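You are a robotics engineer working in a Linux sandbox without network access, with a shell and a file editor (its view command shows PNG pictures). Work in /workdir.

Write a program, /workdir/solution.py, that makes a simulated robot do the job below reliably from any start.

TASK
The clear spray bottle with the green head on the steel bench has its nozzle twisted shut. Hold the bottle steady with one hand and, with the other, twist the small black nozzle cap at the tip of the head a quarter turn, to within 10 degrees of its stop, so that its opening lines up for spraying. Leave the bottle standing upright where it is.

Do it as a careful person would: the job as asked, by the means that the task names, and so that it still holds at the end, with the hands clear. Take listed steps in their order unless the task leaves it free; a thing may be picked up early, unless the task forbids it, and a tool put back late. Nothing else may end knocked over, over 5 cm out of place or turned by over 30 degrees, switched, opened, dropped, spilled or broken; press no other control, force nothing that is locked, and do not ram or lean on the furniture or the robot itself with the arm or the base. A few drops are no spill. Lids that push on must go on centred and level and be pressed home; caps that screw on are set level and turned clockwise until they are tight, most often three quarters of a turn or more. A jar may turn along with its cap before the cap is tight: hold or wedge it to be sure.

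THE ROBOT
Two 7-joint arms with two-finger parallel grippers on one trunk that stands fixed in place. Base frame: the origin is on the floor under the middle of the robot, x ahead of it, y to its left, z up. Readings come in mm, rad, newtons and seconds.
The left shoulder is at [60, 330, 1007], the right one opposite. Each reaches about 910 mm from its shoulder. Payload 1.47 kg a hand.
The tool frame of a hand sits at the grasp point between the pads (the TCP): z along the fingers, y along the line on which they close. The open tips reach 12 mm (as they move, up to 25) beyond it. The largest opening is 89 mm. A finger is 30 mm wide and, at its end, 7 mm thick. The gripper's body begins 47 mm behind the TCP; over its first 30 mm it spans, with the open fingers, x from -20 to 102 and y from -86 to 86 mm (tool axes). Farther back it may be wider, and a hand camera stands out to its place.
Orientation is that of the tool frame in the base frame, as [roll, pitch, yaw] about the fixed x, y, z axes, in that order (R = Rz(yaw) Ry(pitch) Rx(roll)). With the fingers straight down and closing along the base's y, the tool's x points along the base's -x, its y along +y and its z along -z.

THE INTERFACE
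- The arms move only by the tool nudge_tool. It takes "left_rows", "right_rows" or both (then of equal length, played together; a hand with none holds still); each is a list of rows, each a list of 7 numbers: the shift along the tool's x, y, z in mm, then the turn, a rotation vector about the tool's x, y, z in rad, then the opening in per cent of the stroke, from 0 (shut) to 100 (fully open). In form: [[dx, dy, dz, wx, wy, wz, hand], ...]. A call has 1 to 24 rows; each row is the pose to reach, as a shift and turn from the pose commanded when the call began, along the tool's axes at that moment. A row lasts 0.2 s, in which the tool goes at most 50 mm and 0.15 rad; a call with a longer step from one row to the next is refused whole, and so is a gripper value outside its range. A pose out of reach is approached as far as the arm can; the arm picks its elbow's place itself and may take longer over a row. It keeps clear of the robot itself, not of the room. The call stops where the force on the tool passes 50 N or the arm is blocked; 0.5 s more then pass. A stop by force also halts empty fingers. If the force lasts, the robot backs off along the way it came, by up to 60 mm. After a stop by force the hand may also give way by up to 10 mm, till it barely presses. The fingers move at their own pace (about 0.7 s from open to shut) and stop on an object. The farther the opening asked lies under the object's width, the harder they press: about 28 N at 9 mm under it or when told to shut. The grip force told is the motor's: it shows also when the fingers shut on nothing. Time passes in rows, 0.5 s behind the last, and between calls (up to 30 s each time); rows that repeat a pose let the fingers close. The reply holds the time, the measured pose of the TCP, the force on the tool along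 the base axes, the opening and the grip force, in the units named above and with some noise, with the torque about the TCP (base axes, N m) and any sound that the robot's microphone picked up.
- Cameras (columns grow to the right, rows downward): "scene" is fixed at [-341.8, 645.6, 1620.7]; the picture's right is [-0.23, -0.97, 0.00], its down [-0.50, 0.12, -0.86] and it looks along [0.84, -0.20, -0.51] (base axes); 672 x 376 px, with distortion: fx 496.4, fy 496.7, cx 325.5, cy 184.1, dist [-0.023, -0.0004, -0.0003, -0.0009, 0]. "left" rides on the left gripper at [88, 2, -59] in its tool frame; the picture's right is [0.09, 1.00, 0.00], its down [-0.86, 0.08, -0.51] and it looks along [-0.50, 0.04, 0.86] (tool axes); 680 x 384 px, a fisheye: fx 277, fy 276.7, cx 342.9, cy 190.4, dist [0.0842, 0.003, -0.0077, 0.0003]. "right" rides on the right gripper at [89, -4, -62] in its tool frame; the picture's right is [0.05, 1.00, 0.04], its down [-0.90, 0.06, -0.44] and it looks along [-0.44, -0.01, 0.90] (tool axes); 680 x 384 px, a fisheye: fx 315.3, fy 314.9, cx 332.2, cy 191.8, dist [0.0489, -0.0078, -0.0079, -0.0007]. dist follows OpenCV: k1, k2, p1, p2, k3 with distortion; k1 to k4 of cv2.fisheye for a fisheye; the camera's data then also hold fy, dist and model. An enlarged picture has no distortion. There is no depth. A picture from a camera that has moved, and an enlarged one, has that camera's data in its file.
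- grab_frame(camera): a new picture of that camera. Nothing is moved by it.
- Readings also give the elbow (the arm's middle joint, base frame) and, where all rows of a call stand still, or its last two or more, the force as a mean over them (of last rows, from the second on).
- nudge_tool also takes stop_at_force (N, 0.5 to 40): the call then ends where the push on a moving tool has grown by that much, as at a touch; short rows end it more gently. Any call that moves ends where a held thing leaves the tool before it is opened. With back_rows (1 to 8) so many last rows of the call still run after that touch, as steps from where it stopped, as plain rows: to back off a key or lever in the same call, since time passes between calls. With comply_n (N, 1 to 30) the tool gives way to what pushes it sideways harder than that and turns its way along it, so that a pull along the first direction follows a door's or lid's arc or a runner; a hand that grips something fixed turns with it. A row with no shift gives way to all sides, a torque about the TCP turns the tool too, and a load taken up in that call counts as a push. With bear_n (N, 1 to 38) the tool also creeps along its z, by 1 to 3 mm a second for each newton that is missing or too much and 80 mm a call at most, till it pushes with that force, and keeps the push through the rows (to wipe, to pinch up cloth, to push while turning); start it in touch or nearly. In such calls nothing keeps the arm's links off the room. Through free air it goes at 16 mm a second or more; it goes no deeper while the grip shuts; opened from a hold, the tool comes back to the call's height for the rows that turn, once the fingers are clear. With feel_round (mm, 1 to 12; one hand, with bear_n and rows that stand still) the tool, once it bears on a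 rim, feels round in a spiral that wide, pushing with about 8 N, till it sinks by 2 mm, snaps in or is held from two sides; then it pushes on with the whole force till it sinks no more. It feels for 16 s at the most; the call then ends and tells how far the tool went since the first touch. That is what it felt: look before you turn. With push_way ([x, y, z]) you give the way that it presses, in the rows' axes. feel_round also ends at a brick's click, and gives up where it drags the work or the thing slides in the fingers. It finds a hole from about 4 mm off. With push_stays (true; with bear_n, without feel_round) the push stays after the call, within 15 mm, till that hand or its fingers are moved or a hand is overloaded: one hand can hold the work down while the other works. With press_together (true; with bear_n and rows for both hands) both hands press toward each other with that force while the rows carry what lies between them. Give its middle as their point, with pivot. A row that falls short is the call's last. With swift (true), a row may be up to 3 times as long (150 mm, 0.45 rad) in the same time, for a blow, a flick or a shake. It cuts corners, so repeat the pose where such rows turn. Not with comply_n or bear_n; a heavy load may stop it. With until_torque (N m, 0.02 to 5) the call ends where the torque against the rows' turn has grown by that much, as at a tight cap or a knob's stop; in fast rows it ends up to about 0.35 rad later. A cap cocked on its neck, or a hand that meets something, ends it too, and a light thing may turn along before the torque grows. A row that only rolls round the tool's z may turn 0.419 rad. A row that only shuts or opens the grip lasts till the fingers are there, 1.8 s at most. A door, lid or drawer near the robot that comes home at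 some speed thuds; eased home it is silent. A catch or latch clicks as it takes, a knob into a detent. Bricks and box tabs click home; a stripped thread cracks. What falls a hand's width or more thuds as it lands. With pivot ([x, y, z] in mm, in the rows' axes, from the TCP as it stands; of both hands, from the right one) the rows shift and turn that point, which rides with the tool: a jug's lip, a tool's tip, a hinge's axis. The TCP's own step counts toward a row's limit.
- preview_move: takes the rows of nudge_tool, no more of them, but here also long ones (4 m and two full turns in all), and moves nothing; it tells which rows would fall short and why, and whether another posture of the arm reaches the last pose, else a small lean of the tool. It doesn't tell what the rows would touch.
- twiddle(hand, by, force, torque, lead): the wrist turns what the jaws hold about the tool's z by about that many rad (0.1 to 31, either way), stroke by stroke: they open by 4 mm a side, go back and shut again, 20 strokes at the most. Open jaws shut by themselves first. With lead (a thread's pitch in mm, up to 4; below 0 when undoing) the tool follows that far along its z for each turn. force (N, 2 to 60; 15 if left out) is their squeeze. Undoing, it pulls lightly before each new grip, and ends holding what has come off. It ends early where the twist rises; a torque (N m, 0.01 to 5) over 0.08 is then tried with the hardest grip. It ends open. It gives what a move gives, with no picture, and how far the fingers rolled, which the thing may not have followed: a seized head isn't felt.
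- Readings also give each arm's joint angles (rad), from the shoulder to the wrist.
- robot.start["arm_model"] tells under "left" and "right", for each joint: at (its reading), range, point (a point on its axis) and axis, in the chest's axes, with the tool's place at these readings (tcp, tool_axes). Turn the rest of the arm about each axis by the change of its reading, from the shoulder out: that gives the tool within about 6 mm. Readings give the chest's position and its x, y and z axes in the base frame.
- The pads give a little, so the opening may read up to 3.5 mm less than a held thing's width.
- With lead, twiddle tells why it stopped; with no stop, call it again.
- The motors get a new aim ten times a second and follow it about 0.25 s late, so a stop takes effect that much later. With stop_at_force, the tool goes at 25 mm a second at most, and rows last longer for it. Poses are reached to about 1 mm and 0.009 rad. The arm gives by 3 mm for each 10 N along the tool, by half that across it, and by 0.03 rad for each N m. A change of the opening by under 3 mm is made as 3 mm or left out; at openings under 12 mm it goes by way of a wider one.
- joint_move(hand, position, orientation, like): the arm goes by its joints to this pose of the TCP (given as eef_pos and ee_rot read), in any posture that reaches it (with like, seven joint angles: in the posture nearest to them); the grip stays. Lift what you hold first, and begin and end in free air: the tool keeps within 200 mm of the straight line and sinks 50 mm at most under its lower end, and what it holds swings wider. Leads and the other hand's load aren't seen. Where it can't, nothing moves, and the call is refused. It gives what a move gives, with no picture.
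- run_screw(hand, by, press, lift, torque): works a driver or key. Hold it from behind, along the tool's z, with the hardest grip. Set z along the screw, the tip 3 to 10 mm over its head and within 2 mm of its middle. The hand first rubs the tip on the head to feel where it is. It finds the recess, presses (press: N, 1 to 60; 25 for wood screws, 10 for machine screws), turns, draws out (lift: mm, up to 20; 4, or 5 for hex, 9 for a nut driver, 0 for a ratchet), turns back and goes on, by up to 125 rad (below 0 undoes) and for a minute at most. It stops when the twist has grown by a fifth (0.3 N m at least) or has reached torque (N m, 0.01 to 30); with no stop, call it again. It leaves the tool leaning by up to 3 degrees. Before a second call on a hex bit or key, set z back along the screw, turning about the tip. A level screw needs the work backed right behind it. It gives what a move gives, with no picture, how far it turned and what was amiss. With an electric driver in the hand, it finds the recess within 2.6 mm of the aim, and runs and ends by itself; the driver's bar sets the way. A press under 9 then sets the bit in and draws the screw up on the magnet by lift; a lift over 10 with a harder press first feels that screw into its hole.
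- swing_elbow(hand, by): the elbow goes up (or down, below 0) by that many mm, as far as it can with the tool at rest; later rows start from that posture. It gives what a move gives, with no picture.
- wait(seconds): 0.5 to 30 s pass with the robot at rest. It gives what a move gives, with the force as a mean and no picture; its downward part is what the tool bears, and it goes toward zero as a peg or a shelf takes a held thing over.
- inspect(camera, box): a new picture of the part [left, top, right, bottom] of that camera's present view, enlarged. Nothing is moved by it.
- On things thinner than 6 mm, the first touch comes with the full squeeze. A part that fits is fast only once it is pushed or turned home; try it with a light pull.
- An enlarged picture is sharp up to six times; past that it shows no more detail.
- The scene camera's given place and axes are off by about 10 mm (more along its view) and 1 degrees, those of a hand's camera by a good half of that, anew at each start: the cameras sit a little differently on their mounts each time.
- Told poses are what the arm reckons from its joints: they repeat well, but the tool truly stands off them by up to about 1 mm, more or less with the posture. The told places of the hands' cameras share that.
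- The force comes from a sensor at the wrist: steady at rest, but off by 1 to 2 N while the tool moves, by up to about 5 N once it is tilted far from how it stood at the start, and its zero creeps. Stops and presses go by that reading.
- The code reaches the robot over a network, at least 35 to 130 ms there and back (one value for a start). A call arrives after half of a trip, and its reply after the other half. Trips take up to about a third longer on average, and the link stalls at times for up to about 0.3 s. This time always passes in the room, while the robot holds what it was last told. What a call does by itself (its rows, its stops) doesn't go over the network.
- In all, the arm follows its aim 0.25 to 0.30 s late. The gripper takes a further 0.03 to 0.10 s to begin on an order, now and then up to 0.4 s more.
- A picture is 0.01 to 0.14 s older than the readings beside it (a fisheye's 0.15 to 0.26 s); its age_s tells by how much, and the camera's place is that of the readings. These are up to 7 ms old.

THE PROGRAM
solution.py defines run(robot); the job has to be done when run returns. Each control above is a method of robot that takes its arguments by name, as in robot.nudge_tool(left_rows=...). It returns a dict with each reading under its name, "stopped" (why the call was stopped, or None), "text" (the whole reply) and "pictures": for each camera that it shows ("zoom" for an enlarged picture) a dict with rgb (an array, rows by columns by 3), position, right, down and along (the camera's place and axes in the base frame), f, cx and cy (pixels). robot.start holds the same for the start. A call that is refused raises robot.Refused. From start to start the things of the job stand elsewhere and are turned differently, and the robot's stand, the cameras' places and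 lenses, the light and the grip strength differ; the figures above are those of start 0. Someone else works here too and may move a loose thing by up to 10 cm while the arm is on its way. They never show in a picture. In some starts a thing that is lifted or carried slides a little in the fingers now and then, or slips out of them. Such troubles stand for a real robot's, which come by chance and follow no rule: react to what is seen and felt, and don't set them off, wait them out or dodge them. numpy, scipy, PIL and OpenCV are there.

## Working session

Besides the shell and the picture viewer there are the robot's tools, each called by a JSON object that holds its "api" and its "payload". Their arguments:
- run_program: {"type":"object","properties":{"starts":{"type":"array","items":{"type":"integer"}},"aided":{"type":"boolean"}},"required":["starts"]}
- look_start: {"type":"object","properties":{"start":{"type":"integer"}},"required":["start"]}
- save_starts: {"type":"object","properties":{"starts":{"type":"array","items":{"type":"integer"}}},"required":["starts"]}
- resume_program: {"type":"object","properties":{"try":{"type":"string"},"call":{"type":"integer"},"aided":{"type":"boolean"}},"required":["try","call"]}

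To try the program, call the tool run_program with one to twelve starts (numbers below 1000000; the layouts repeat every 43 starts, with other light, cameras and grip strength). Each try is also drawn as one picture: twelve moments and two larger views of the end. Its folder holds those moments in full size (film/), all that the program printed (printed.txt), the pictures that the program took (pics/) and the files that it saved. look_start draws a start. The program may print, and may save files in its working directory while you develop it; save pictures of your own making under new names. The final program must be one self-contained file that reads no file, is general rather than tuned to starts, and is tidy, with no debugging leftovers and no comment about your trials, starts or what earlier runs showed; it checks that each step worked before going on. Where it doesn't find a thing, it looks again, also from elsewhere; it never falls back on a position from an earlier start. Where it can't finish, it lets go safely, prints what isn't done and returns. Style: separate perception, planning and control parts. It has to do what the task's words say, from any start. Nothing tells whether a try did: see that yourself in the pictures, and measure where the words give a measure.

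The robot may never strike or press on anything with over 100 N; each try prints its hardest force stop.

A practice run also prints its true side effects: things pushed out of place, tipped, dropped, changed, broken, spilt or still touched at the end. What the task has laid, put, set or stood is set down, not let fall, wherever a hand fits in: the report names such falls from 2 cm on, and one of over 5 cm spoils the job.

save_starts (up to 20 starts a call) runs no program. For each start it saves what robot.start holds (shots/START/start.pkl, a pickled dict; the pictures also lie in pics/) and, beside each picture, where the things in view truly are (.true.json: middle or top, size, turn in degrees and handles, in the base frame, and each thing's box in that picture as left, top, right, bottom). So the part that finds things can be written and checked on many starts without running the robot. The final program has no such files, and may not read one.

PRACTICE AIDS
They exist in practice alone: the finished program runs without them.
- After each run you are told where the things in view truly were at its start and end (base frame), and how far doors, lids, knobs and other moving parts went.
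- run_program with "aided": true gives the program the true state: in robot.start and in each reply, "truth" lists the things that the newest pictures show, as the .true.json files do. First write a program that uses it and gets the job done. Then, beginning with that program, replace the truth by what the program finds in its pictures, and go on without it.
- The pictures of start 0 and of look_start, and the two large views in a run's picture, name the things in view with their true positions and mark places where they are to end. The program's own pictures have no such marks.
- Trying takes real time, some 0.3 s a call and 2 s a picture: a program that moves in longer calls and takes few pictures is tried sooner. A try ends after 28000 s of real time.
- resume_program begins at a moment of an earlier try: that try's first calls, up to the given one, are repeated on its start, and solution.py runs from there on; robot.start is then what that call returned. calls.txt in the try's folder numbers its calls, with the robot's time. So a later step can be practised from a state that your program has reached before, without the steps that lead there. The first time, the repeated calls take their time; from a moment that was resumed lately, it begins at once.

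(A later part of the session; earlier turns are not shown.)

```bash
cd /workdir/dev && cat p_ctl.py p_dbg.py mk.sh
```

```text
# ---------------------------------------------------------------------------------------------
# Control
# ---------------------------------------------------------------------------------------------

STROKE = 88.8
ROW_SHIFT, ROW_TURN, MOST_ROWS = 40.0, 0.1, 24
CAP_OPENING = 32.0
SEARCH_SPOTS = [(650, 0, 1130), (500, 750, 1130), (500, -750, 1130), (800, 200, 1100), (600, -250, 1100)]


def paced(poses, pace):
    """The way through these poses, cut into rows of even length."""
    efforts = [max(np.array(apart(*pair)) / [ROW_SHIFT, ROW_TURN]) / pace + 1e-6 for pair in zip(poses, poses[1:])]
    knots = np.r_[0, np.cumsum(efforts)]
    return interpolate(poses, knots, np.linspace(0, knots[-1], int(knots[-1]) + 2)[1:])


class Hands:
    """Moves the hands, and keeps the newest readings."""

    def __init__(self, robot):
        self.robot, self.reading = robot, robot.start
        self.grips = dict.fromkeys(HANDS, 100.0)

    def pose(self, hand):
        return tool_pose(self.reading, hand)

    def postures(self):
        return {hand: np.array(self.reading[f"{hand}_joint angles"]) for hand in HANDS}

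    def opening(self, hand):
        return self.reading[f"{hand}_opening"]

    def squeeze(self, hand):
        return self.reading[f"{hand}_gripper_force"]

    def settle(self):
        self.reading = self.robot.wait(seconds=0.5)

    def rows(self, hand, poses):
        steps = np.linalg.inv(self.pose(hand)) @ np.array(poses)
        rows = np.column_stack([steps[:, :3, 3], turn_vector(steps[:, :3, :3]), [self.grips[hand]] * len(steps)])
        return {f"{hand}_rows": rows.tolist()}

    def follow(self, hand, poses, pace=1.0, **limits):
        poses = paced([self.pose(hand), *poses], pace)
        for first in range(0, len(poses), MOST_ROWS):
            part = poses[first:first + MOST_ROWS]
            rows = self.rows(hand, part)
            if "fall short" in self.robot.preview_move(**rows)["text"]:
                raise Trouble(f"the {hand} hand cannot go the planned way")
            self.reading = self.robot.nudge_tool(**rows, **limits)
            distance, angle = apart(self.pose(hand), part[-1])
            if self.reading["stopped"] or distance > 12 or angle > 0.08:
                raise Trouble(f"the {hand} hand was held up ({self.reading['stopped'] or 'it fell short'})")

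    def swing_elbow(self, hand, height):
        self.reading = self.robot.swing_elbow(hand=hand, by=float(height - self.reading[f"{hand}_elbow"][2]))
        if self.reading["stopped"]:
            raise Trouble(f"the {hand} elbow was held up ({self.reading['stopped']})")

    def grip(self, hand, opening):
        self.grips[hand] = float(np.clip(100 * opening / STROKE, 0, 100))
        self.reading = self.robot.nudge_tool(**self.rows(hand, [self.pose(hand)] * 3))

    def roll(self, hand, angle, step, torque):
        """Rolls about the tool's z by this angle, or till so much torque resists; tells whether it did resist."""
        begin, rolled = self.pose(hand), 0.0
        calls = int(np.ceil(angle / step / MOST_ROWS))
        for aim in np.linspace(0, angle, max(calls, 0) + 1)[1:]:
            poses = [advanced(begin, roll=roll) for roll in np.arange(aim, rolled, -step)[MOST_ROWS - 1::-1]]
            self.reading = self.robot.nudge_tool(**self.rows(hand, poses), until_torque=torque)
            rolled = roll_between(begin, self.pose(hand))
            if "torque" in (self.reading["stopped"] or ""):
                return True
            if self.reading["stopped"] or rolled < aim - 0.08:
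                raise Trouble(f"the {hand} wrist was held up")
        return False


class Job:
    def __init__(self, robot):
        self.eyes, self.tracker, self.hands = Eyes(robot), Tracker(), Hands(robot)
        self.arms = {hand: Arm(robot.start, hand) for hand in HANDS}
        self.troubles = (Trouble, robot.Refused)
        self.exits = {hand: [] for hand in HANDS}
        self.hold, self.home, self.displaced, self.twisted = None, None, False, 0.0

    @property
    def bottle(self):
        return self.tracker.bottle

    def planner(self):
        return Planner(self.arms, self.hands.postures(), self.bottle)

    def retry(self, step, recover, tries):
        for remaining in reversed(range(tries)):
            try:
                return step()
            except self.troubles as trouble:
                if not remaining:
                    raise
                print(f"Trying again: {trouble}.")
                recover()

    # Finding the bottle

    def look(self, camera, anywhere=False):
        """Follows the bottle with this camera; tells whether it shows the head."""
        sighting = self.eyes.sight(camera, None if anywhere else self.bottle)
        return sighting is not None and self.tracker.follow(sighting)

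    def aim_camera(self, hand, bottle):
        """Takes the hand well back and points its camera at the head from a new angle, if it can."""
        planner, mount = self.planner().with_bottle(bottle), self.eyes.mounts[hand]
        before = self.hands.pose(hand) @ mount
        poses = [pose for pose in viewpoints(hand, mount, bottle.point(0, 0, 0), planner.balls[OTHER[hand]])
                 if abs(roll_between(before, pose @ mount)) > 45 * DEG]
        for route in planner.through(hand, [[pose] for pose in poses], variety=6)[:1]:
            self.travel(route)
            self.hands.settle()

    def search(self):
        for spot in SEARCH_SPOTS:
            for hand in HANDS:
                self.aim_camera(hand, Bottle(pose_of(spot, np.eye(3)), 1.0))
            for camera in CAMERAS:
                if self.look(camera, anywhere=True):
                    for other in set(HANDS) - {camera}:
                        self.look(other)
                    return
        raise Trouble("the spray bottle is nowhere to be seen")

    def survey(self):
        """Measures the bottle's place from new viewpoints, till the pictures agree on it closely."""
        seen = self.bottle is not None
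        for allowed_doubt in (4.5, 5.5, 7, 9, 12):
            if not seen:
                self.search()
            seen = False
            for hand in HANDS:
                self.aim_camera(hand, self.bottle)
                seen |= self.look(hand)
            if seen and len(self.tracker.sightings) >= 2 and self.tracker.belief.doubt < allowed_doubt:
                return
        raise Trouble("the pictures do not agree on the bottle's place")

    def keep_watch(self, planned, hand, tolerance=20, may_hide=False):
        """Makes sure that the bottle still stands where this hand is heading; gives the correction for the plan."""
        self.hands.settle()
        if not (any(self.look(camera) for camera in (OTHER[hand], hand, "scene")) or may_hide):
            raise Trouble("the bottle is out of sight")
        distance, angle = apart(planned.stand, self.bottle.stand)
        if distance > tolerance or angle > 5 * DEG:
            raise Trouble("the bottle has moved")
        return self.bottle.stand @ np.linalg.inv(planned.stand)

    # Moving about

    def travel(self, route, watch=None):
        """Goes to the beginning of the route's course; calls watch each time the bottle is much nearer."""
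        for poses, elbow_height in route.stretches:
            rings = np.digitize(self.bottle.distances(poses[:, :3, 3]), (170, 230)) if watch else [0]
            for part in np.split(poses, np.flatnonzero(np.diff(rings) < 0) + 1):
                if watch:
                    watch()
                self.hands.follow(route.hand, part)
            if elbow_height is not None:
                self.hands.swing_elbow(route.hand, elbow_height)

    def let_go(self, hand, opening=STROKE):
        """Opens the hand and backs it out the way it came in."""
        if self.exits[hand]:
            self.hands.grip(hand, self.hands.opening(hand) + 12)
            self.hands.grip(hand, opening)
            self.hands.follow(hand, self.exits[hand], pace=0.5)
            self.exits[hand] = []
            self.tracker.note_move(doubt=5)

    def start_over(self):
        for hand in HANDS:
            self.let_go(hand)
        self.survey()

    # Holding the bottle

    def take_hold(self, routes):
        """Grips the bottle's body by the first of the routes, and gives that route."""
        if not routes:
            raise Trouble("no hand can get to the bottle")
        route, planned = routes[0], self.bottle
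        hand, (far, near, grasp, _) = route.hand, route.course
        self.travel(route, watch=lambda: self.keep_watch(planned, hand))
        self.exits[hand] = [far]
        near = self.keep_watch(planned, hand) @ near
        self.hands.follow(hand, [near], pace=0.6)
        self.exits[hand] = [near, far]
        grasp = self.keep_watch(planned, hand) @ grasp
        self.hands.follow(hand, [advanced(grasp, -70), grasp], pace=0.4, stop_at_force=5)
        self.keep_watch(self.bottle, hand, tolerance=8, may_hide=True)
        if not self.displaced:
            self.home = self.bottle
        for extra in (16, 6, -4, -8, -12):
            if self.hands.squeeze(hand) < 12:
                self.hands.grip(hand, BODY_THICKNESS * self.bottle.scale + extra)
        self.tracker.note_move(doubt=5)
        self.check_hold(hand)
        return route

    def check_hold(self, hand):
        if self.hands.squeeze(hand) < 6 or abs(self.hands.opening(hand) - BODY_THICKNESS * self.bottle.scale) > 8:
            raise Trouble("the bottle does not sit in the grip")

    def carry(self, hand, origin, aim):
        """Skims the held bottle over the bench, as from one pose of the hand to another."""
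        if np.allclose(origin, aim, atol=1e-3):
            return
        begin, lift = self.hands.pose(hand), pose_of(3 * UP, np.eye(3))
        end = aim @ np.linalg.inv(origin) @ begin
        try:
            self.hands.follow(hand, [lift @ begin], pace=0.03)
            self.hands.follow(hand, [lift @ end], pace=0.3)
            self.hands.follow(hand, [end], pace=0.03)
        finally:
            move = self.hands.pose(hand) @ np.linalg.inv(begin)
            self.exits[hand] = [move @ pose for pose in self.exits[hand]]
            self.tracker.note_move(8, (move @ self.bottle.stand - self.bottle.stand)[:2, 3], roll_between(lift, move))
        self.check_hold(hand)

    def move_bottle(self, placed):
        """Takes the bottle to this place and leaves it there."""
        route = self.take_hold(self.planner().moves(placed))
        self.displaced = True
        self.carry(route.hand, *route.course[2:])
        self.start_over()

    def hold_for_twist(self):
        """Holds the bottle so that the other hand can get to the cap; only if none can, the bottle is fetched."""
        routes = self.planner().holds()
        if not routes:
            bench = BareBench([self.eyes.frame(camera) for camera in CAMERAS], self.bottle)
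            self.move_bottle(self.planner().workplace(bench.is_clear))
            routes = self.planner().holds()
        self.hold = self.take_hold(routes)

    # Twisting the cap

    def face_cap(self, hand):
        """Brings the hand before the cap and measures the cap from there; gives the pose in which to grip it."""
        self.look(hand)
        routes = self.planner().through(hand, twist_courses(self.bottle))
        if not routes:
            raise Trouble(f"the {hand} hand cannot get to the cap")
        course, planned = routes[0].course, self.bottle
        self.hands.grip(hand, CAP_OPENING)
        self.travel(routes[0])
        seen = 0
        for pose in course[:3]:
            self.hands.follow(hand, [pose])
            self.hands.settle()
            sighting = self.eyes.sight(hand, self.bottle)
            seen += sighting is not None and self.tracker.join(sighting)
        if seen < 2:
            raise Trouble("the cap is not seen clearly")
        grasp = cap_pose(self.bottle) @ np.linalg.inv(cap_pose(planned)) @ course[3]
        self.hands.follow(hand, [advanced(grasp, -20)], pace=0.4)
        return grasp

    def turn_to_stop(self, hand):
        """Turns the gripped cap till it resists for good; tells whether that is after a quarter turn."""
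        for _ in range(5):
            begin = self.hands.pose(hand)
            try:
                resisted = (self.hands.roll(hand, 82 * DEG - self.twisted, step=0.04, torque=0.25)
                            or self.hands.roll(hand, 16 * DEG, step=0.012, torque=0.12))
            finally:
                gained = roll_between(begin, self.hands.pose(hand))
                self.twisted += gained
                self.exits[hand] = [advanced(self.hands.pose(hand), -40)]
            if not resisted:
                raise Trouble("the cap met no stop")
            if self.twisted > 88 * DEG or gained < 5 * DEG:
                break
        return self.twisted > 82 * DEG

    def twist_cap(self, hand):
        """Grips the cap and twists it open. Fingers that miss it go deeper; those that catch the head, less deep."""
        grasp = self.face_cap(hand)
        for _ in range(4):
            self.check_hold(OTHER[hand])
            self.exits[hand] = [advanced(grasp, -40)]
            self.hands.follow(hand, [grasp], pace=0.1, stop_at_force=4)
            self.hands.grip(hand, 0)
            excess = self.hands.opening(hand) - CAP_WIDTH * self.bottle.scale
            if abs(excess) < 2 and self.turn_to_stop(hand):
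                return
            self.hands.grip(hand, CAP_OPENING)
            grasp = advanced(self.hands.pose(hand), 4 if excess <= -2 else -3)
        raise Trouble("the fingers cannot turn the cap")

    # The steps of the job

    def open_nozzle(self):
        self.survey()
        self.retry(self.hold_for_twist, self.start_over, 6)
        self.carry(self.hold.hand, *self.hold.course[2:])
        self.retry(lambda: self.twist_cap(OTHER[self.hold.hand]), self.leave_cap, 3)

    def leave_cap(self):
        if self.hold:
            self.let_go(OTHER[self.hold.hand], CAP_OPENING)
            self.aim_camera(OTHER[self.hold.hand], self.bottle)
            self.hands.grip(OTHER[self.hold.hand], STROKE)

    def turn_back(self):
        if self.hold:
            self.carry(self.hold.hand, *self.hold.course[:1:-1])

    def leave_bottle(self):
        for hand in HANDS:
            if self.exits[hand]:
                self.let_go(hand)
                self.aim_camera(hand, self.bottle)

    def put_back(self):
        if self.displaced:
            self.survey()
            self.retry(lambda: self.move_bottle(self.home), self.start_over, 4)

    def check_bottle(self):
        if self.home:
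            seen = [self.look(hand) for hand in HANDS]
            distance, angle = apart(self.home.stand, self.bottle.stand)
            if not any(seen) or self.bottle.lean > 5 * DEG or distance > 25 or angle > 15 * DEG:
                raise Trouble("the last pictures do not show it there")


def run(robot):
    job = Job(robot)
    steps = [(job.open_nozzle, "twisting the nozzle open"),
             (job.leave_cap, "taking the hand off the cap"),
             (job.turn_back, "turning the bottle back"),
             (job.leave_bottle, "taking the hand off the bottle"),
             (job.put_back, "putting the bottle back"),
             (job.check_bottle, "leaving the bottle upright in its place")]
    for step, name in steps:
        try:
            step()
        except job.troubles as trouble:
            print(f"Not done: {name} ({trouble}).")


# DEBUG
import pickle, time
np.set_printoptions(precision=2, suppress=True, linewidth=220)
import builtins
_f = open('dbg.txt', 'w')
def print(*a):
    builtins.print(*a, file=_f, flush=True)
    if str(a[0])[:1].isupper(): builtins.print(*a)
LOG = {'views': [], 'frames': []}
TRUTH = {}
def truth_text(b):
    if 'spray nozzle' not in TRUTH: return ''
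    n = TRUTH['spray nozzle']; t = TRUTH.get('spray bottle', {})
    return 'ERR %s true hd %.0f tilt %s now %s' % ((b.point(49.5, 0, 0) - n['centre']) @ b.head[:3, :3], (t.get('yaw', 0) + 123.7 + 180) % 360 - 180, t.get('tilt'), n['now'])
class Spy:
    def __init__(s, r): s.r = r; s.start = r.start; s.Refused = r.Refused
    def __getattr__(s, n):
        def f(**k):
            r = getattr(s.r, n)(**k); T = r.get('truth')
            if n == 'preview_move' and 'fall short' in r['text']: print('PREVIEW', r['text'][:700], [s.last[h + '_joint angles'] for h in HANDS]); LOG.setdefault('previews', []).append((k, r['text'], {a: b for a, b in s.last.items() if a != 'pictures'}))
            if 'left_joint angles' in r: s.last = r
            if T:
                for t in (T['things'] if isinstance(T, dict) else T): TRUTH[t['name']] = t
            return r
        return f
_find_head = find_head
def find_head(view, expected):
    r = _find_head(view, expected)
    LOG['views'].append(dict(cam=view.camera, view={k: (cv2.imencode('.png', v)[1] if k == 'rgb' else v) for k, v in view.__dict__.items() if k != 'lens'}, exp=expected and (expected.head, expected.scale), fit=r and r.fit, tag=LOG.get('tag'), truth=dict(TRUTH)))
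    print('   view', len(LOG['views']) - 1, view.camera, 'd%.0f' % np.linalg.norm(r.fit[:3] - view.eye) if r else 'NONE', r and 'share %.2f hd %.1f' % ((np.abs(r.outline.misses(r.fit)) < .6).sum() / r.outline.expected, r.fit[3] / DEG))
    return r
_given = Belief.given
def given(self, ss):
    B, m = _given(self, ss); b = B.bottle
    print('   locate n%d' % len(ss), b.head[:3, 3], 'hd %.1f lean %.1f s %.3f misfit %.1f sd %.1f' % (b.heading / DEG, b.lean / DEG, b.scale, m, np.sqrt(np.trace(B.covariance[:3, :3]))), truth_text(b))
    return B, m
Belief.given = given
def _wrap(cls, name, after):
    f = getattr(cls, name)
    def g(self, *a, **k):
        t = time.process_time()
        if cls is Job: LOG['tag'] = name; print('>', name)
        r = f(self, *a, **k); after(self, a, r, time.process_time() - t); return r
    setattr(cls, name, g)
def _st(name):
    def after(self, a, r, dt):
        h = a[0]; R = self.reading
        print('  ', name, h, 't', R['time_s'], R[h + '_eef_pos'], 'F', R[h + '_contact_force'], 'Fo', R[OTHER[h] + '_contact_force'], 'tw %.2f' % (self.pose(h)[:3, 2] @ R[h + '_wrist_torque']), 'op', R[h + '_opening'], R[h + '_gripper_force'], R['stopped'] or '', 'err %.1f %.3f' % apart(self.pose(h), a[1][-1]) if name == 'follow' else '')
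    return after
for n in ('follow', 'grip', 'roll', 'swing_elbow'): _wrap(Hands, n, _st(n))
_wrap(Job, 'travel', lambda s, a, r, dt: print('  TRAVEL', a[0].hand, 'cost %.2f' % a[0].cost, s.hands.postures()[a[0].hand], 'dev %.2f' % np.abs(s.hands.postures()[a[0].hand] - a[0].posture).max()))
for n in ('survey', 'take_hold', 'face_cap', 'twist_cap', 'carry', 'let_go', 'move_bottle', 'leave_cap', 'leave_bottle', 'check_bottle'): _wrap(Job, n, lambda *a: None)
_wrap(Planner, 'holds', lambda s, a, r, dt: print('  HOLDS %.1fs' % dt, [(x.hand, round(float(x.cost), 2), 'dip %.0f turn %.0f' % (np.arcsin(-x.course[0][2, 2]) / DEG, apart(*x.course[2:])[1] / DEG)) for x in r[:2]]))
_wrap(Planner, 'workplace', lambda s, a, r, dt: print('  WORKPLACE %.1fs' % dt, r.head[:3, 3], r.heading / DEG))
_wrap(Job, 'turn_to_stop', lambda s, a, r, dt: print('TWISTED %.1f' % (s.twisted / DEG), r))
_wrap(Tracker, 'note_move', lambda s, a, r, dt: (print('   forget'), LOG.setdefault('forgets', []).append(len(LOG['views']))))
_wrap(BareBench, '__init__', lambda s, a, r, dt: LOG['frames'].append(([f.__dict__ for f in a[0]], a[1].head, a[1].scale)))
_run = run
def run(robot):
    try: _run(Spy(robot))
    finally: pickle.dump(LOG, open('log.pkl', 'wb'))
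#!/bin/bash
cd /workdir/dev; cat p_head.py p_perc.py p_eyes.py p_plan.py p_ctl.py > clean.py
if [ "$1" = clean ]; then cp clean.py ../solution.py; else cat clean.py p_dbg.py > ../solution.py; fi
python3 -c "import runpy;runpy.run_path('/workdir/solution.py')"
```

```bash
cd /workdir/dev && cat p_perc.py p_eyes.py
```

```text
# ---------------------------------------------------------------------------------------------
# Perception
# ---------------------------------------------------------------------------------------------

NOZZLE_HEIGHT = 270.0
CAP_WIDTH = 15.2
BODY_THICKNESS = 40.0
HEAD_FRONT = 43.2
GREEN, BLACK = 1, 2


@dataclass
class Bottle:
    """The head's pose (x along the nozzle, origin on the bottle's axis) and the bottle's relative size."""
    head: np.ndarray
    scale: float

    def point(self, x, y, z):
        """The place of a point of the model."""
        return self.head[:3, 3] + self.head[:3, :3] @ [x, y, z] * self.scale

    @property
    def foot(self):
        return self.head[:3, 3] - NOZZLE_HEIGHT * self.scale * UP

    @property
    def heading(self):
        return np.arctan2(self.head[1, 0], self.head[0, 0])

    @property
    def stand(self):
        """The bottle's pose on the floor plan."""
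        return pose_of(self.head[:3, 3] * [1, 1, 0], rotation(self.heading * UP))

    @property
    def lean(self):
        return np.arccos(min(1.0, self.head[2, 2]))

    def distances(self, points):
        """How far the points are from the bottle's axis."""
        return cdist(points, np.linspace(self.foot, self.head[:3, 3], 12)).min(1)

    def shifted(self, shift, turn):
        return replace(self, head=pose_of(self.head[:3, 3] + shift, rotation(turn * UP) @ self.head[:3, :3]))


class Prism:
    """A side profile (x, z; anticlockwise), drawn out along y and padded by a rounding radius."""

    def __init__(self, profile, half_width, rounding):
        self.rounding = rounding
        ring = np.insert(np.array(profile, float), 1, 0.0, axis=1)
        across = np.array([0.0, 1.0, 0.0])
        self.sides = np.array([ring - half_width * across, ring + half_width * across])
        normals = np.cross(across, unit(np.roll(ring, -1, axis=0) - ring))
        edges = []
        for i, normal in enumerate(normals):
            for side, outward in zip(self.sides, (-across, across)):
                edges.append((side[i], side[(i + 1) % len(ring)], normal, outward))
            if np.cross(normals[i - 1], normal)[1] < 0:
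                edges.append((*self.sides[:, i], normal, normals[i - 1]))
        samples = []
        for a, b, *faces in edges:
            count = max(1, round(np.linalg.norm(b - a) / 2.5))
            samples += [(a + (b - a) * (k + 0.5) / count, unit(b - a), *faces) for k in range(count)]
        self.samples = np.array(samples)

    def rim(self, eye):
        """Edge points on the outline as seen from eye: the points, their edges' ways, the ways out."""
        points, ways, first, second = self.samples.transpose(1, 0, 2)
        sight = unit(points - eye)
        seen = (first * sight).sum(1) * (second * sight).sum(1) < 0
        seen &= np.abs((ways * sight).sum(1)) < 0.97
        outward = unit(np.cross(sight, ways))
        sign = np.sign((outward * (first + second)).sum(1))[:, None]
        return points[seen], (sign * ways)[seen], (sign * outward)[seen]

    def draw(self, mask, project, pixels_per_mm, value):
        near, far = (np.round(16 * project(side)).astype(np.int32) for side in self.sides)
        walls = [np.array([near[i - 1], near[i], far[i], far[i - 1]]) for i in range(len(near))]
        faces = [near, far] + walls
        for face in faces:
            cv2.fillPoly(mask, [face], value, shift=4)
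        thickness = max(1, int(2 * self.rounding * pixels_per_mm))
        cv2.polylines(mask, faces, True, value, thickness, shift=4)


SHROUD = Prism([(41.4, 5.8), (-6.3, 5.7), (-22.8, -3.1), (-29.7, -12.6), (-11.3, -15.4), (-9.9, -25.8),
                (10.2, -25.6), (22.5, -14.7), (41.4, -7.3)], 8.8, 1.75)
CAP = Prism([(54.6, 5.9), (44.8, 5.9), (44.8, -5.9), (54.6, -5.9)], 5.9, 1.6)
TRIGGER = Prism([(32, -15), (23, -19), (26, -21), (29, -32), (39, -50), (41, -49), (34, -28)], 5.0, 1.0)
COLLAR = Prism([(10, -32), (-10, -32), (-10, -48), (10, -48)], 10.0, 4.0)


class View:
    """A picture with its camera's geometry."""

    def __init__(self, camera, picture):
        self.camera = camera
        self.rgb = np.ascontiguousarray(picture["rgb"], np.uint8)
        self.eye = np.array(picture["position"], float)
        self.axes = np.column_stack([picture[name] for name in ("right", "down", "along")])
        self.focal = np.array([picture["f"], picture.get("fy", picture["f"])])
        self.centre = np.array([picture["cx"], picture["cy"]])
        angles = np.linspace(0, 1.4, 2000)
        if picture.get("model") == "fisheye":
            radii = angles * np.polyval([*picture["dist"][::-1], 1], angles ** 2)
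        else:
            radii = np.tan(angles)
        self.lens = angles, radii

    def repeats(self, other):
        return np.linalg.norm(self.eye - other.eye) < 10 and np.abs(self.axes - other.axes).max() < 0.1

    def project(self, points):
        local = (points - self.eye) @ self.axes
        aside = np.linalg.norm(local[..., :2], axis=-1, keepdims=True) + 1e-9
        radius = np.interp(np.arctan2(aside, local[..., 2:]), *self.lens)
        return self.centre + self.focal * radius * local[..., :2] / aside

    def rays(self, pixels):
        flat = (pixels - self.centre) / self.focal
        radius = np.linalg.norm(flat, axis=-1, keepdims=True) + 1e-9
        angle = np.interp(radius, *self.lens[::-1])
        return np.concatenate([np.sin(angle) * flat / radius, np.cos(angle)], -1) @ self.axes.T


def greenness(rgb):
    """How much each pixel has of the head's blue-green, nearly whatever the light on it."""
    red, green, blue = np.moveaxis(rgb.astype(np.float32), -1, 0)
    lead = np.minimum(np.minimum(green - red, 3 * (green - blue) + 0.5 * (green - red)), 3 * (blue - red))
    return lead / np.sqrt(green + red + 20)


def green_patches(rgb, threshold, least):
    """Masks of the blue-green patches of at least so many pixels, the largest first."""
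    mask = (cv2.GaussianBlur(greenness(rgb), (0, 0), 0.8) > threshold).astype(np.uint8)
    _, labels, stats, _ = cv2.connectedComponentsWithStats(mask)
    areas = stats[1:, cv2.CC_STAT_AREA]
    return [labels == i + 1 for i in np.argsort(-areas) if areas[i] >= least]


def centroid(mask):
    moments = cv2.moments(mask.astype(np.uint8), True)
    return np.array([moments["m10"], moments["m01"]]) / max(moments["m00"], 1)


def head_axes(fit):
    """The head's axes for a fit [x, y, z, heading, lean about x, lean about y]."""
    return rotation([fit[4], fit[5], 0]) @ rotation(fit[3] * UP)


def render(view, fit, shrink=1, dark_on_top=False):
    """The head as the view would show it, in GREEN and BLACK on a ground of 0."""
    axes = head_axes(fit)
    eye = (view.eye - fit[:3]) @ axes
    mask = np.zeros(view.rgb[::shrink, ::shrink].shape[:2], np.uint8)
    in_front = [(COLLAR, eye[2] < -28), (TRIGGER, eye[0] > 2 * eye[2] + 60), (CAP, eye[0] > 43)]
    layers = [(part, BLACK) for part, ahead in in_front if not ahead] + [(SHROUD, GREEN)]
    layers += [(part, BLACK) for part, ahead in in_front if ahead or dark_on_top]
    for part, value in layers:
        part.draw(mask, lambda points: view.project(points @ axes.T + fit[:3]) / shrink,
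                  view.focal[0] / np.linalg.norm(eye) / shrink, value)
    return mask


def rough_fits(view, shrink=3):
    """Poses of the head whose green part covers one of the picture's green patches, the best first."""
    small = cv2.blur(view.rgb, (shrink, shrink))[::shrink, ::shrink]
    patches = []
    for threshold in (3.0, 4.5, 1.8):
        for patch in green_patches(small, threshold, 120)[:2]:
            if all((patch & known).sum() < 0.9 * (patch | known).sum() for known in patches):
                patches.append(patch)
    found = []
    for patch in patches:
        way, scored = view.rays(centroid(patch) * shrink), []
        place = view.eye + way * view.focal[0] / shrink * np.sqrt(1800 / patch.sum())
        for heading in np.arange(-10, 360, 10) * DEG:
            green = render(view, np.r_[place, heading, 0, 0], shrink) == GREEN
            if not green.any():
                break
            distance = np.linalg.norm(place - view.eye) * np.sqrt(green.sum() / patch.sum())
            aim = unit(place - view.eye) + way - view.rays(centroid(green) * shrink)
            place = view.eye + unit(aim) * max(distance, 90)
            fit = np.r_[place, heading, 0, 0]
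            green = render(view, fit, shrink) == GREEN
            scored.append(((green & patch).sum() / (green | patch).sum(), fit))
        scored = scored[1:]
        found += [item for i, item in enumerate(scored)
                  if item[0] >= max(0.65, scored[i - 1][0], scored[(i + 1) % len(scored)][0])]
    return [fit for _, fit in sorted(found, key=lambda item: -item[0])[:4]]


@dataclass
class Outline:
    """Rays that graze the head, each with the rounded edge of the model that it grazes."""
    view: View
    rays: np.ndarray
    points: np.ndarray
    ways: np.ndarray
    radii: np.ndarray
    expected: int

    def misses(self, fit, scale=1.0, mount=np.zeros(6)):
        """How far each ray passes outside its edge, if the camera is off by mount (shift, turn)."""
        axes = head_axes(fit)
        eye = (self.view.eye + self.view.axes @ mount[:3] - fit[:3]) @ axes / scale
        rays = self.rays @ rotation(self.view.axes @ mount[3:]).T @ axes
        return ((eye - self.points) * unit(np.cross(rays, self.ways))).sum(1) - self.radii


def trace_outline(view, fit, reach):
    """Finds the colour steps that lie within reach of the outline that the fit predicts."""
    axes = head_axes(fit)
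    eye = (view.eye - fit[:3]) @ axes
    drawn = render(view, fit, dark_on_top=True)
    colours = np.sqrt(cv2.GaussianBlur(view.rgb.astype(np.float32), (0, 0), 1.0))
    steps = np.arange(-reach, reach + 0.01, 0.1)
    found, expected = [], 0

    def pixels_of(points):
        return view.project(points @ axes.T + fit[:3]).astype(np.float32)

    for part in (SHROUD, CAP):
        points, ways, outward = part.rim(eye)
        beyond = pixels_of(points + (part.rounding + 1.5) * outward)[None]
        free = cv2.remap(drawn, beyond, None, cv2.INTER_NEAREST, borderValue=BLACK)[0] == 0
        if not free.any():
            continue
        points, ways, outward = points[free], ways[free], outward[free]
        lines = pixels_of(points[:, None] + (part.rounding + steps)[:, None] * outward[:, None])
        profiles = cv2.remap(colours, lines, None, cv2.INTER_LINEAR, borderMode=cv2.BORDER_REPLICATE)
        if part is SHROUD:
            slopes = -gaussian_filter1d(greenness(profiles ** 2), 2.5, axis=1, order=1)
        else:
            slopes = np.linalg.norm(gaussian_filter1d(profiles, 2.5, axis=1, order=1), axis=2)
        best = np.argmax(slopes * (1 - 0.5 * (steps / reach) ** 2), axis=1)
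        index = np.flatnonzero(slopes[np.arange(len(best)), best] > 0.13)
        found.append((view.rays(lines[index, best[index]]), points[index], ways[index],
                      np.full(len(index), part.rounding)))
        expected += len(points)
    if sum(len(rays) for rays, *_ in found) < 20:
        return None
    return Outline(view, *(np.concatenate(column) for column in zip(*found)), expected)


def refine_fit(view, fit):
    """Draws a rough fit onto the picture's edges; gives the share of the outline met, the fit, the outline."""
    for reach in (6.0, 4.0, 2.5, 1.5):
        outline = trace_outline(view, fit, reach) if np.linalg.norm(fit[:3] - view.eye) > 80 else None
        if outline is None:
            return 0.0, fit, None
        fit = least_squares(lambda x: np.r_[outline.misses(x), x[4:] / (2 * DEG)], fit, loss="soft_l1",
                            f_scale=reach / 8, x_scale=[1, 1, 1, DEG, DEG, DEG], max_nfev=15).x
    return (np.abs(outline.misses(fit)) < 0.6).sum() / outline.expected, fit, outline


@dataclass
class Sighting:
    """The head in one picture: the share of the outline met, the fit for a bottle of the model's size, the outline."""
    share: float
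    fit: np.ndarray
    outline: Outline

    def place(self, scale):
        eye = self.outline.view.eye
        return eye + (self.fit[:3] - eye) * scale


def find_head(view, expected):
    """The sighting of the head in an enlarged picture, or None. A fit that points the expected way is preferred."""
    def merit(sighting):
        return sighting.share + 0.1 * (expected is not None and abs(wrapped(sighting.fit[3] - expected.heading)) < 0.15)

    fits = rough_fits(view)
    if expected is not None:
        fits.append(np.r_[view.eye + (expected.head[:3, 3] - view.eye) / expected.scale, expected.heading, 0, 0])
    sightings = (Sighting(*refine_fit(view, fit)) for fit in fits)
    return max((sighting for sighting in sightings if merit(sighting) > 0.78), key=merit, default=None)


@dataclass
class Belief:
    """The head's fit, the bottle's relative size and each camera's offset on its mount, with their covariance."""
    values: np.ndarray
    covariance: np.ndarray

    @classmethod
    def blank(cls):
        mount = np.array([4, 4, 7, 0.6 * DEG, 0.6 * DEG, 0.6 * DEG])
        doubts = np.r_[3000, 3000, 3000, 10, 1, 1, 0.06, mount, mount, 2 * mount]
        return cls(np.r_[np.zeros(6), 1.03, np.zeros(18)], np.diag(doubts ** 2))

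    @property
    def bottle(self):
        return Bottle(pose_of(self.values[:3], head_axes(self.values)), self.values[6])

    @property
    def doubt(self):
        return np.sqrt(np.trace(self.covariance[:3, :3]))

    def moved(self, doubt, shift=(0, 0), turn=0):
        """The belief once the bottle has moved on the bench, by amounts known to about doubt mm and degrees."""
        change, doubts = np.zeros((2, len(self.values)))
        change[:4], doubts[:6] = [*shift[:2], 0, turn], [doubt, doubt, 1.5, doubt * DEG, 1, 1]
        return Belief(self.values + change, self.covariance + np.diag(doubts ** 2))

    def given(self, sightings):
        """The belief that suits both this one and the sightings best, and the misfit left."""
        kept = [np.abs(sighting.outline.misses(sighting.fit)) < 0.8 for sighting in sightings]
        weights = np.linalg.inv(np.linalg.cholesky(self.covariance))

        def misses(x, sighting, keep):
            view = sighting.outline.view
            found = sighting.outline.misses(x[:6], x[6], x[7:].reshape(-1, 6)[CAMERAS.index(view.camera)])[keep]
            noise = 0.4 + np.linalg.norm(sighting.fit[:3] - view.eye) / 1500
            # Blur swells a whole outline, and neighbouring rays err alike.
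            return (found - 0.7 * found.mean()) / noise * np.sqrt(12 / len(found))

        def residuals(x):
            return np.concatenate([*(misses(x, *pair) for pair in zip(sightings, kept)),
                                   x[4:6] / DEG, weights @ (x - self.values)])

        guess = np.r_[sightings[-1].place(self.values[6]), sightings[-1].fit[3:], self.values[6:]]
        guess[3] = self.values[3] + wrapped(guess[3] - self.values[3])
        best = least_squares(residuals, guess, x_scale="jac")
        return Belief(best.x, np.linalg.inv(best.jac.T @ best.jac)), 2 * best.cost


class Tracker:
    """Joins the sightings made since the bottle last moved with what was believed before them."""

    def __init__(self):
        self.bottle = None
        self.restart(Belief.blank())

    def restart(self, belief):
        self.earlier, self.belief, self.sightings, self.misfit = belief, belief, [], 0.0

    def note_move(self, doubt, shift=(0, 0), turn=0):
        self.restart(self.belief.moved(doubt, shift, turn))
        self.bottle = self.belief.bottle

    def join(self, sighting):
        """Takes the sighting in if it agrees with the others, and tells whether it does."""
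        belief, misfit = self.earlier.given(self.sightings + [sighting])
        if misfit > self.misfit + 30:
            return False
        if not any(sighting.outline.view.repeats(other.outline.view) for other in self.sightings):
            self.sightings.append(sighting)
            self.belief, self.bottle, self.misfit = belief, belief.bottle, misfit
        return True

    def follow(self, sighting):
        """As join; but if a clear sighting disagrees, the bottle has moved, or was mistaken altogether."""
        if sighting.share < 0.87:
            return self.bottle is not None and self.join(sighting)
        for belief in (self.belief.moved(100), Belief.blank()):
            if self.join(sighting):
                return True
            self.restart(belief)
        return self.join(sighting)


def likely_spots(frame, expected):
    """Places in a whole picture that may show the head, as (pixel, radius), the likeliest first."""
    spots = []
    for threshold in (3.0, 1.8):
        for patch in green_patches(frame.rgb, threshold, 15):
            pixel, radius = centroid(patch), 1.9 * np.sqrt(patch.sum())
            compact = max(cv2.boundingRect(patch.astype(np.uint8))[2:]) < 1.4 * radius < 300
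            if compact and all(np.linalg.norm(pixel - known) > 0.4 * size for known, size in spots):
                spots.append((pixel, radius))
    if expected is None:
        return spots[:5]
    middle = expected.point(12, 0, -12)
    pixel, radius = frame.project(middle), 75 * frame.focal[0] / np.linalg.norm(middle - frame.eye)
    offsets = [np.linalg.norm(spot[0] - pixel) / radius for spot in spots]
    nearby = [spots[i] for i in np.argsort(offsets) if 0.2 < offsets[i] < 2.2]
    in_view = np.all((pixel > 0) & (pixel < frame.rgb.shape[1::-1]))
    return [(pixel, radius)] * int(in_view) + nearby[:2]


class Eyes:
    def __init__(self, robot):
        self.robot = robot
        self.mounts = {}
        for hand in HANDS:
            view = View(hand, robot.start["pictures"][hand])
            self.mounts[hand] = np.linalg.inv(tool_pose(robot.start, hand)) @ pose_of(view.eye, view.axes)

    def frame(self, camera):
        return View(camera, self.robot.grab_frame(camera=camera)["pictures"][camera])

    def enlarge(self, frame, pixel, radius):
        size = np.array(frame.rgb.shape[1::-1])
        radius = int(np.clip(radius, 14, size[1] / 2 - 1))
        middle = np.clip(pixel, radius, size - radius - 1).astype(int)
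        box = np.r_[middle - radius, middle + radius].tolist()
        return View(frame.camera, self.robot.inspect(camera=frame.camera, box=box)["pictures"]["zoom"])

    def sight(self, camera, expected=None):
        """Looks for the head where it is expected, then at the green spots in the picture."""
        frame = self.frame(camera)
        for pixel, radius in likely_spots(frame, expected):
            sighting = find_head(self.enlarge(frame, pixel, radius), expected)
            if sighting:
                return sighting
        return None


class BareBench:
    """A plan of the bench round the bottle. Bare is what some picture shows joined to the foot by no edge."""
    CELL, REACH, FOOT = 4, 560, 70

    def __init__(self, frames, bottle):
        steps = np.arange(-self.REACH, self.REACH + 1, self.CELL)
        self.cells = np.stack(np.meshgrid(steps, steps, [0]), -1)[:, :, 0]
        foot = np.linalg.norm(self.cells, axis=2) < self.FOOT * bottle.scale
        self.bare = foot.copy()
        for frame in frames:
            shades = np.log(cv2.GaussianBlur(frame.rgb.astype(np.float32), (0, 0), 1.2) + 20)
            edges = cv2.morphologyEx(shades, cv2.MORPH_GRADIENT, np.ones((5, 5))).max(2)
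            pixels = frame.project(bottle.foot + self.cells).astype(np.float32)
            plain = cv2.remap(edges, pixels, None, cv2.INTER_LINEAR, borderValue=1) < 0.13
            _, regions = cv2.connectedComponents(cv2.morphologyEx(np.uint8(plain), cv2.MORPH_OPEN, np.ones((7, 7))))
            self.bare |= np.isin(regions, regions[foot]) & (regions > 0)

    def is_clear(self, shift):
        """Whether the bottle stays on bare bench all along this shift."""
        way = np.linspace(0 * shift, shift, 20)
        return cdist(way, self.cells[~self.bare]).min() > 55
```

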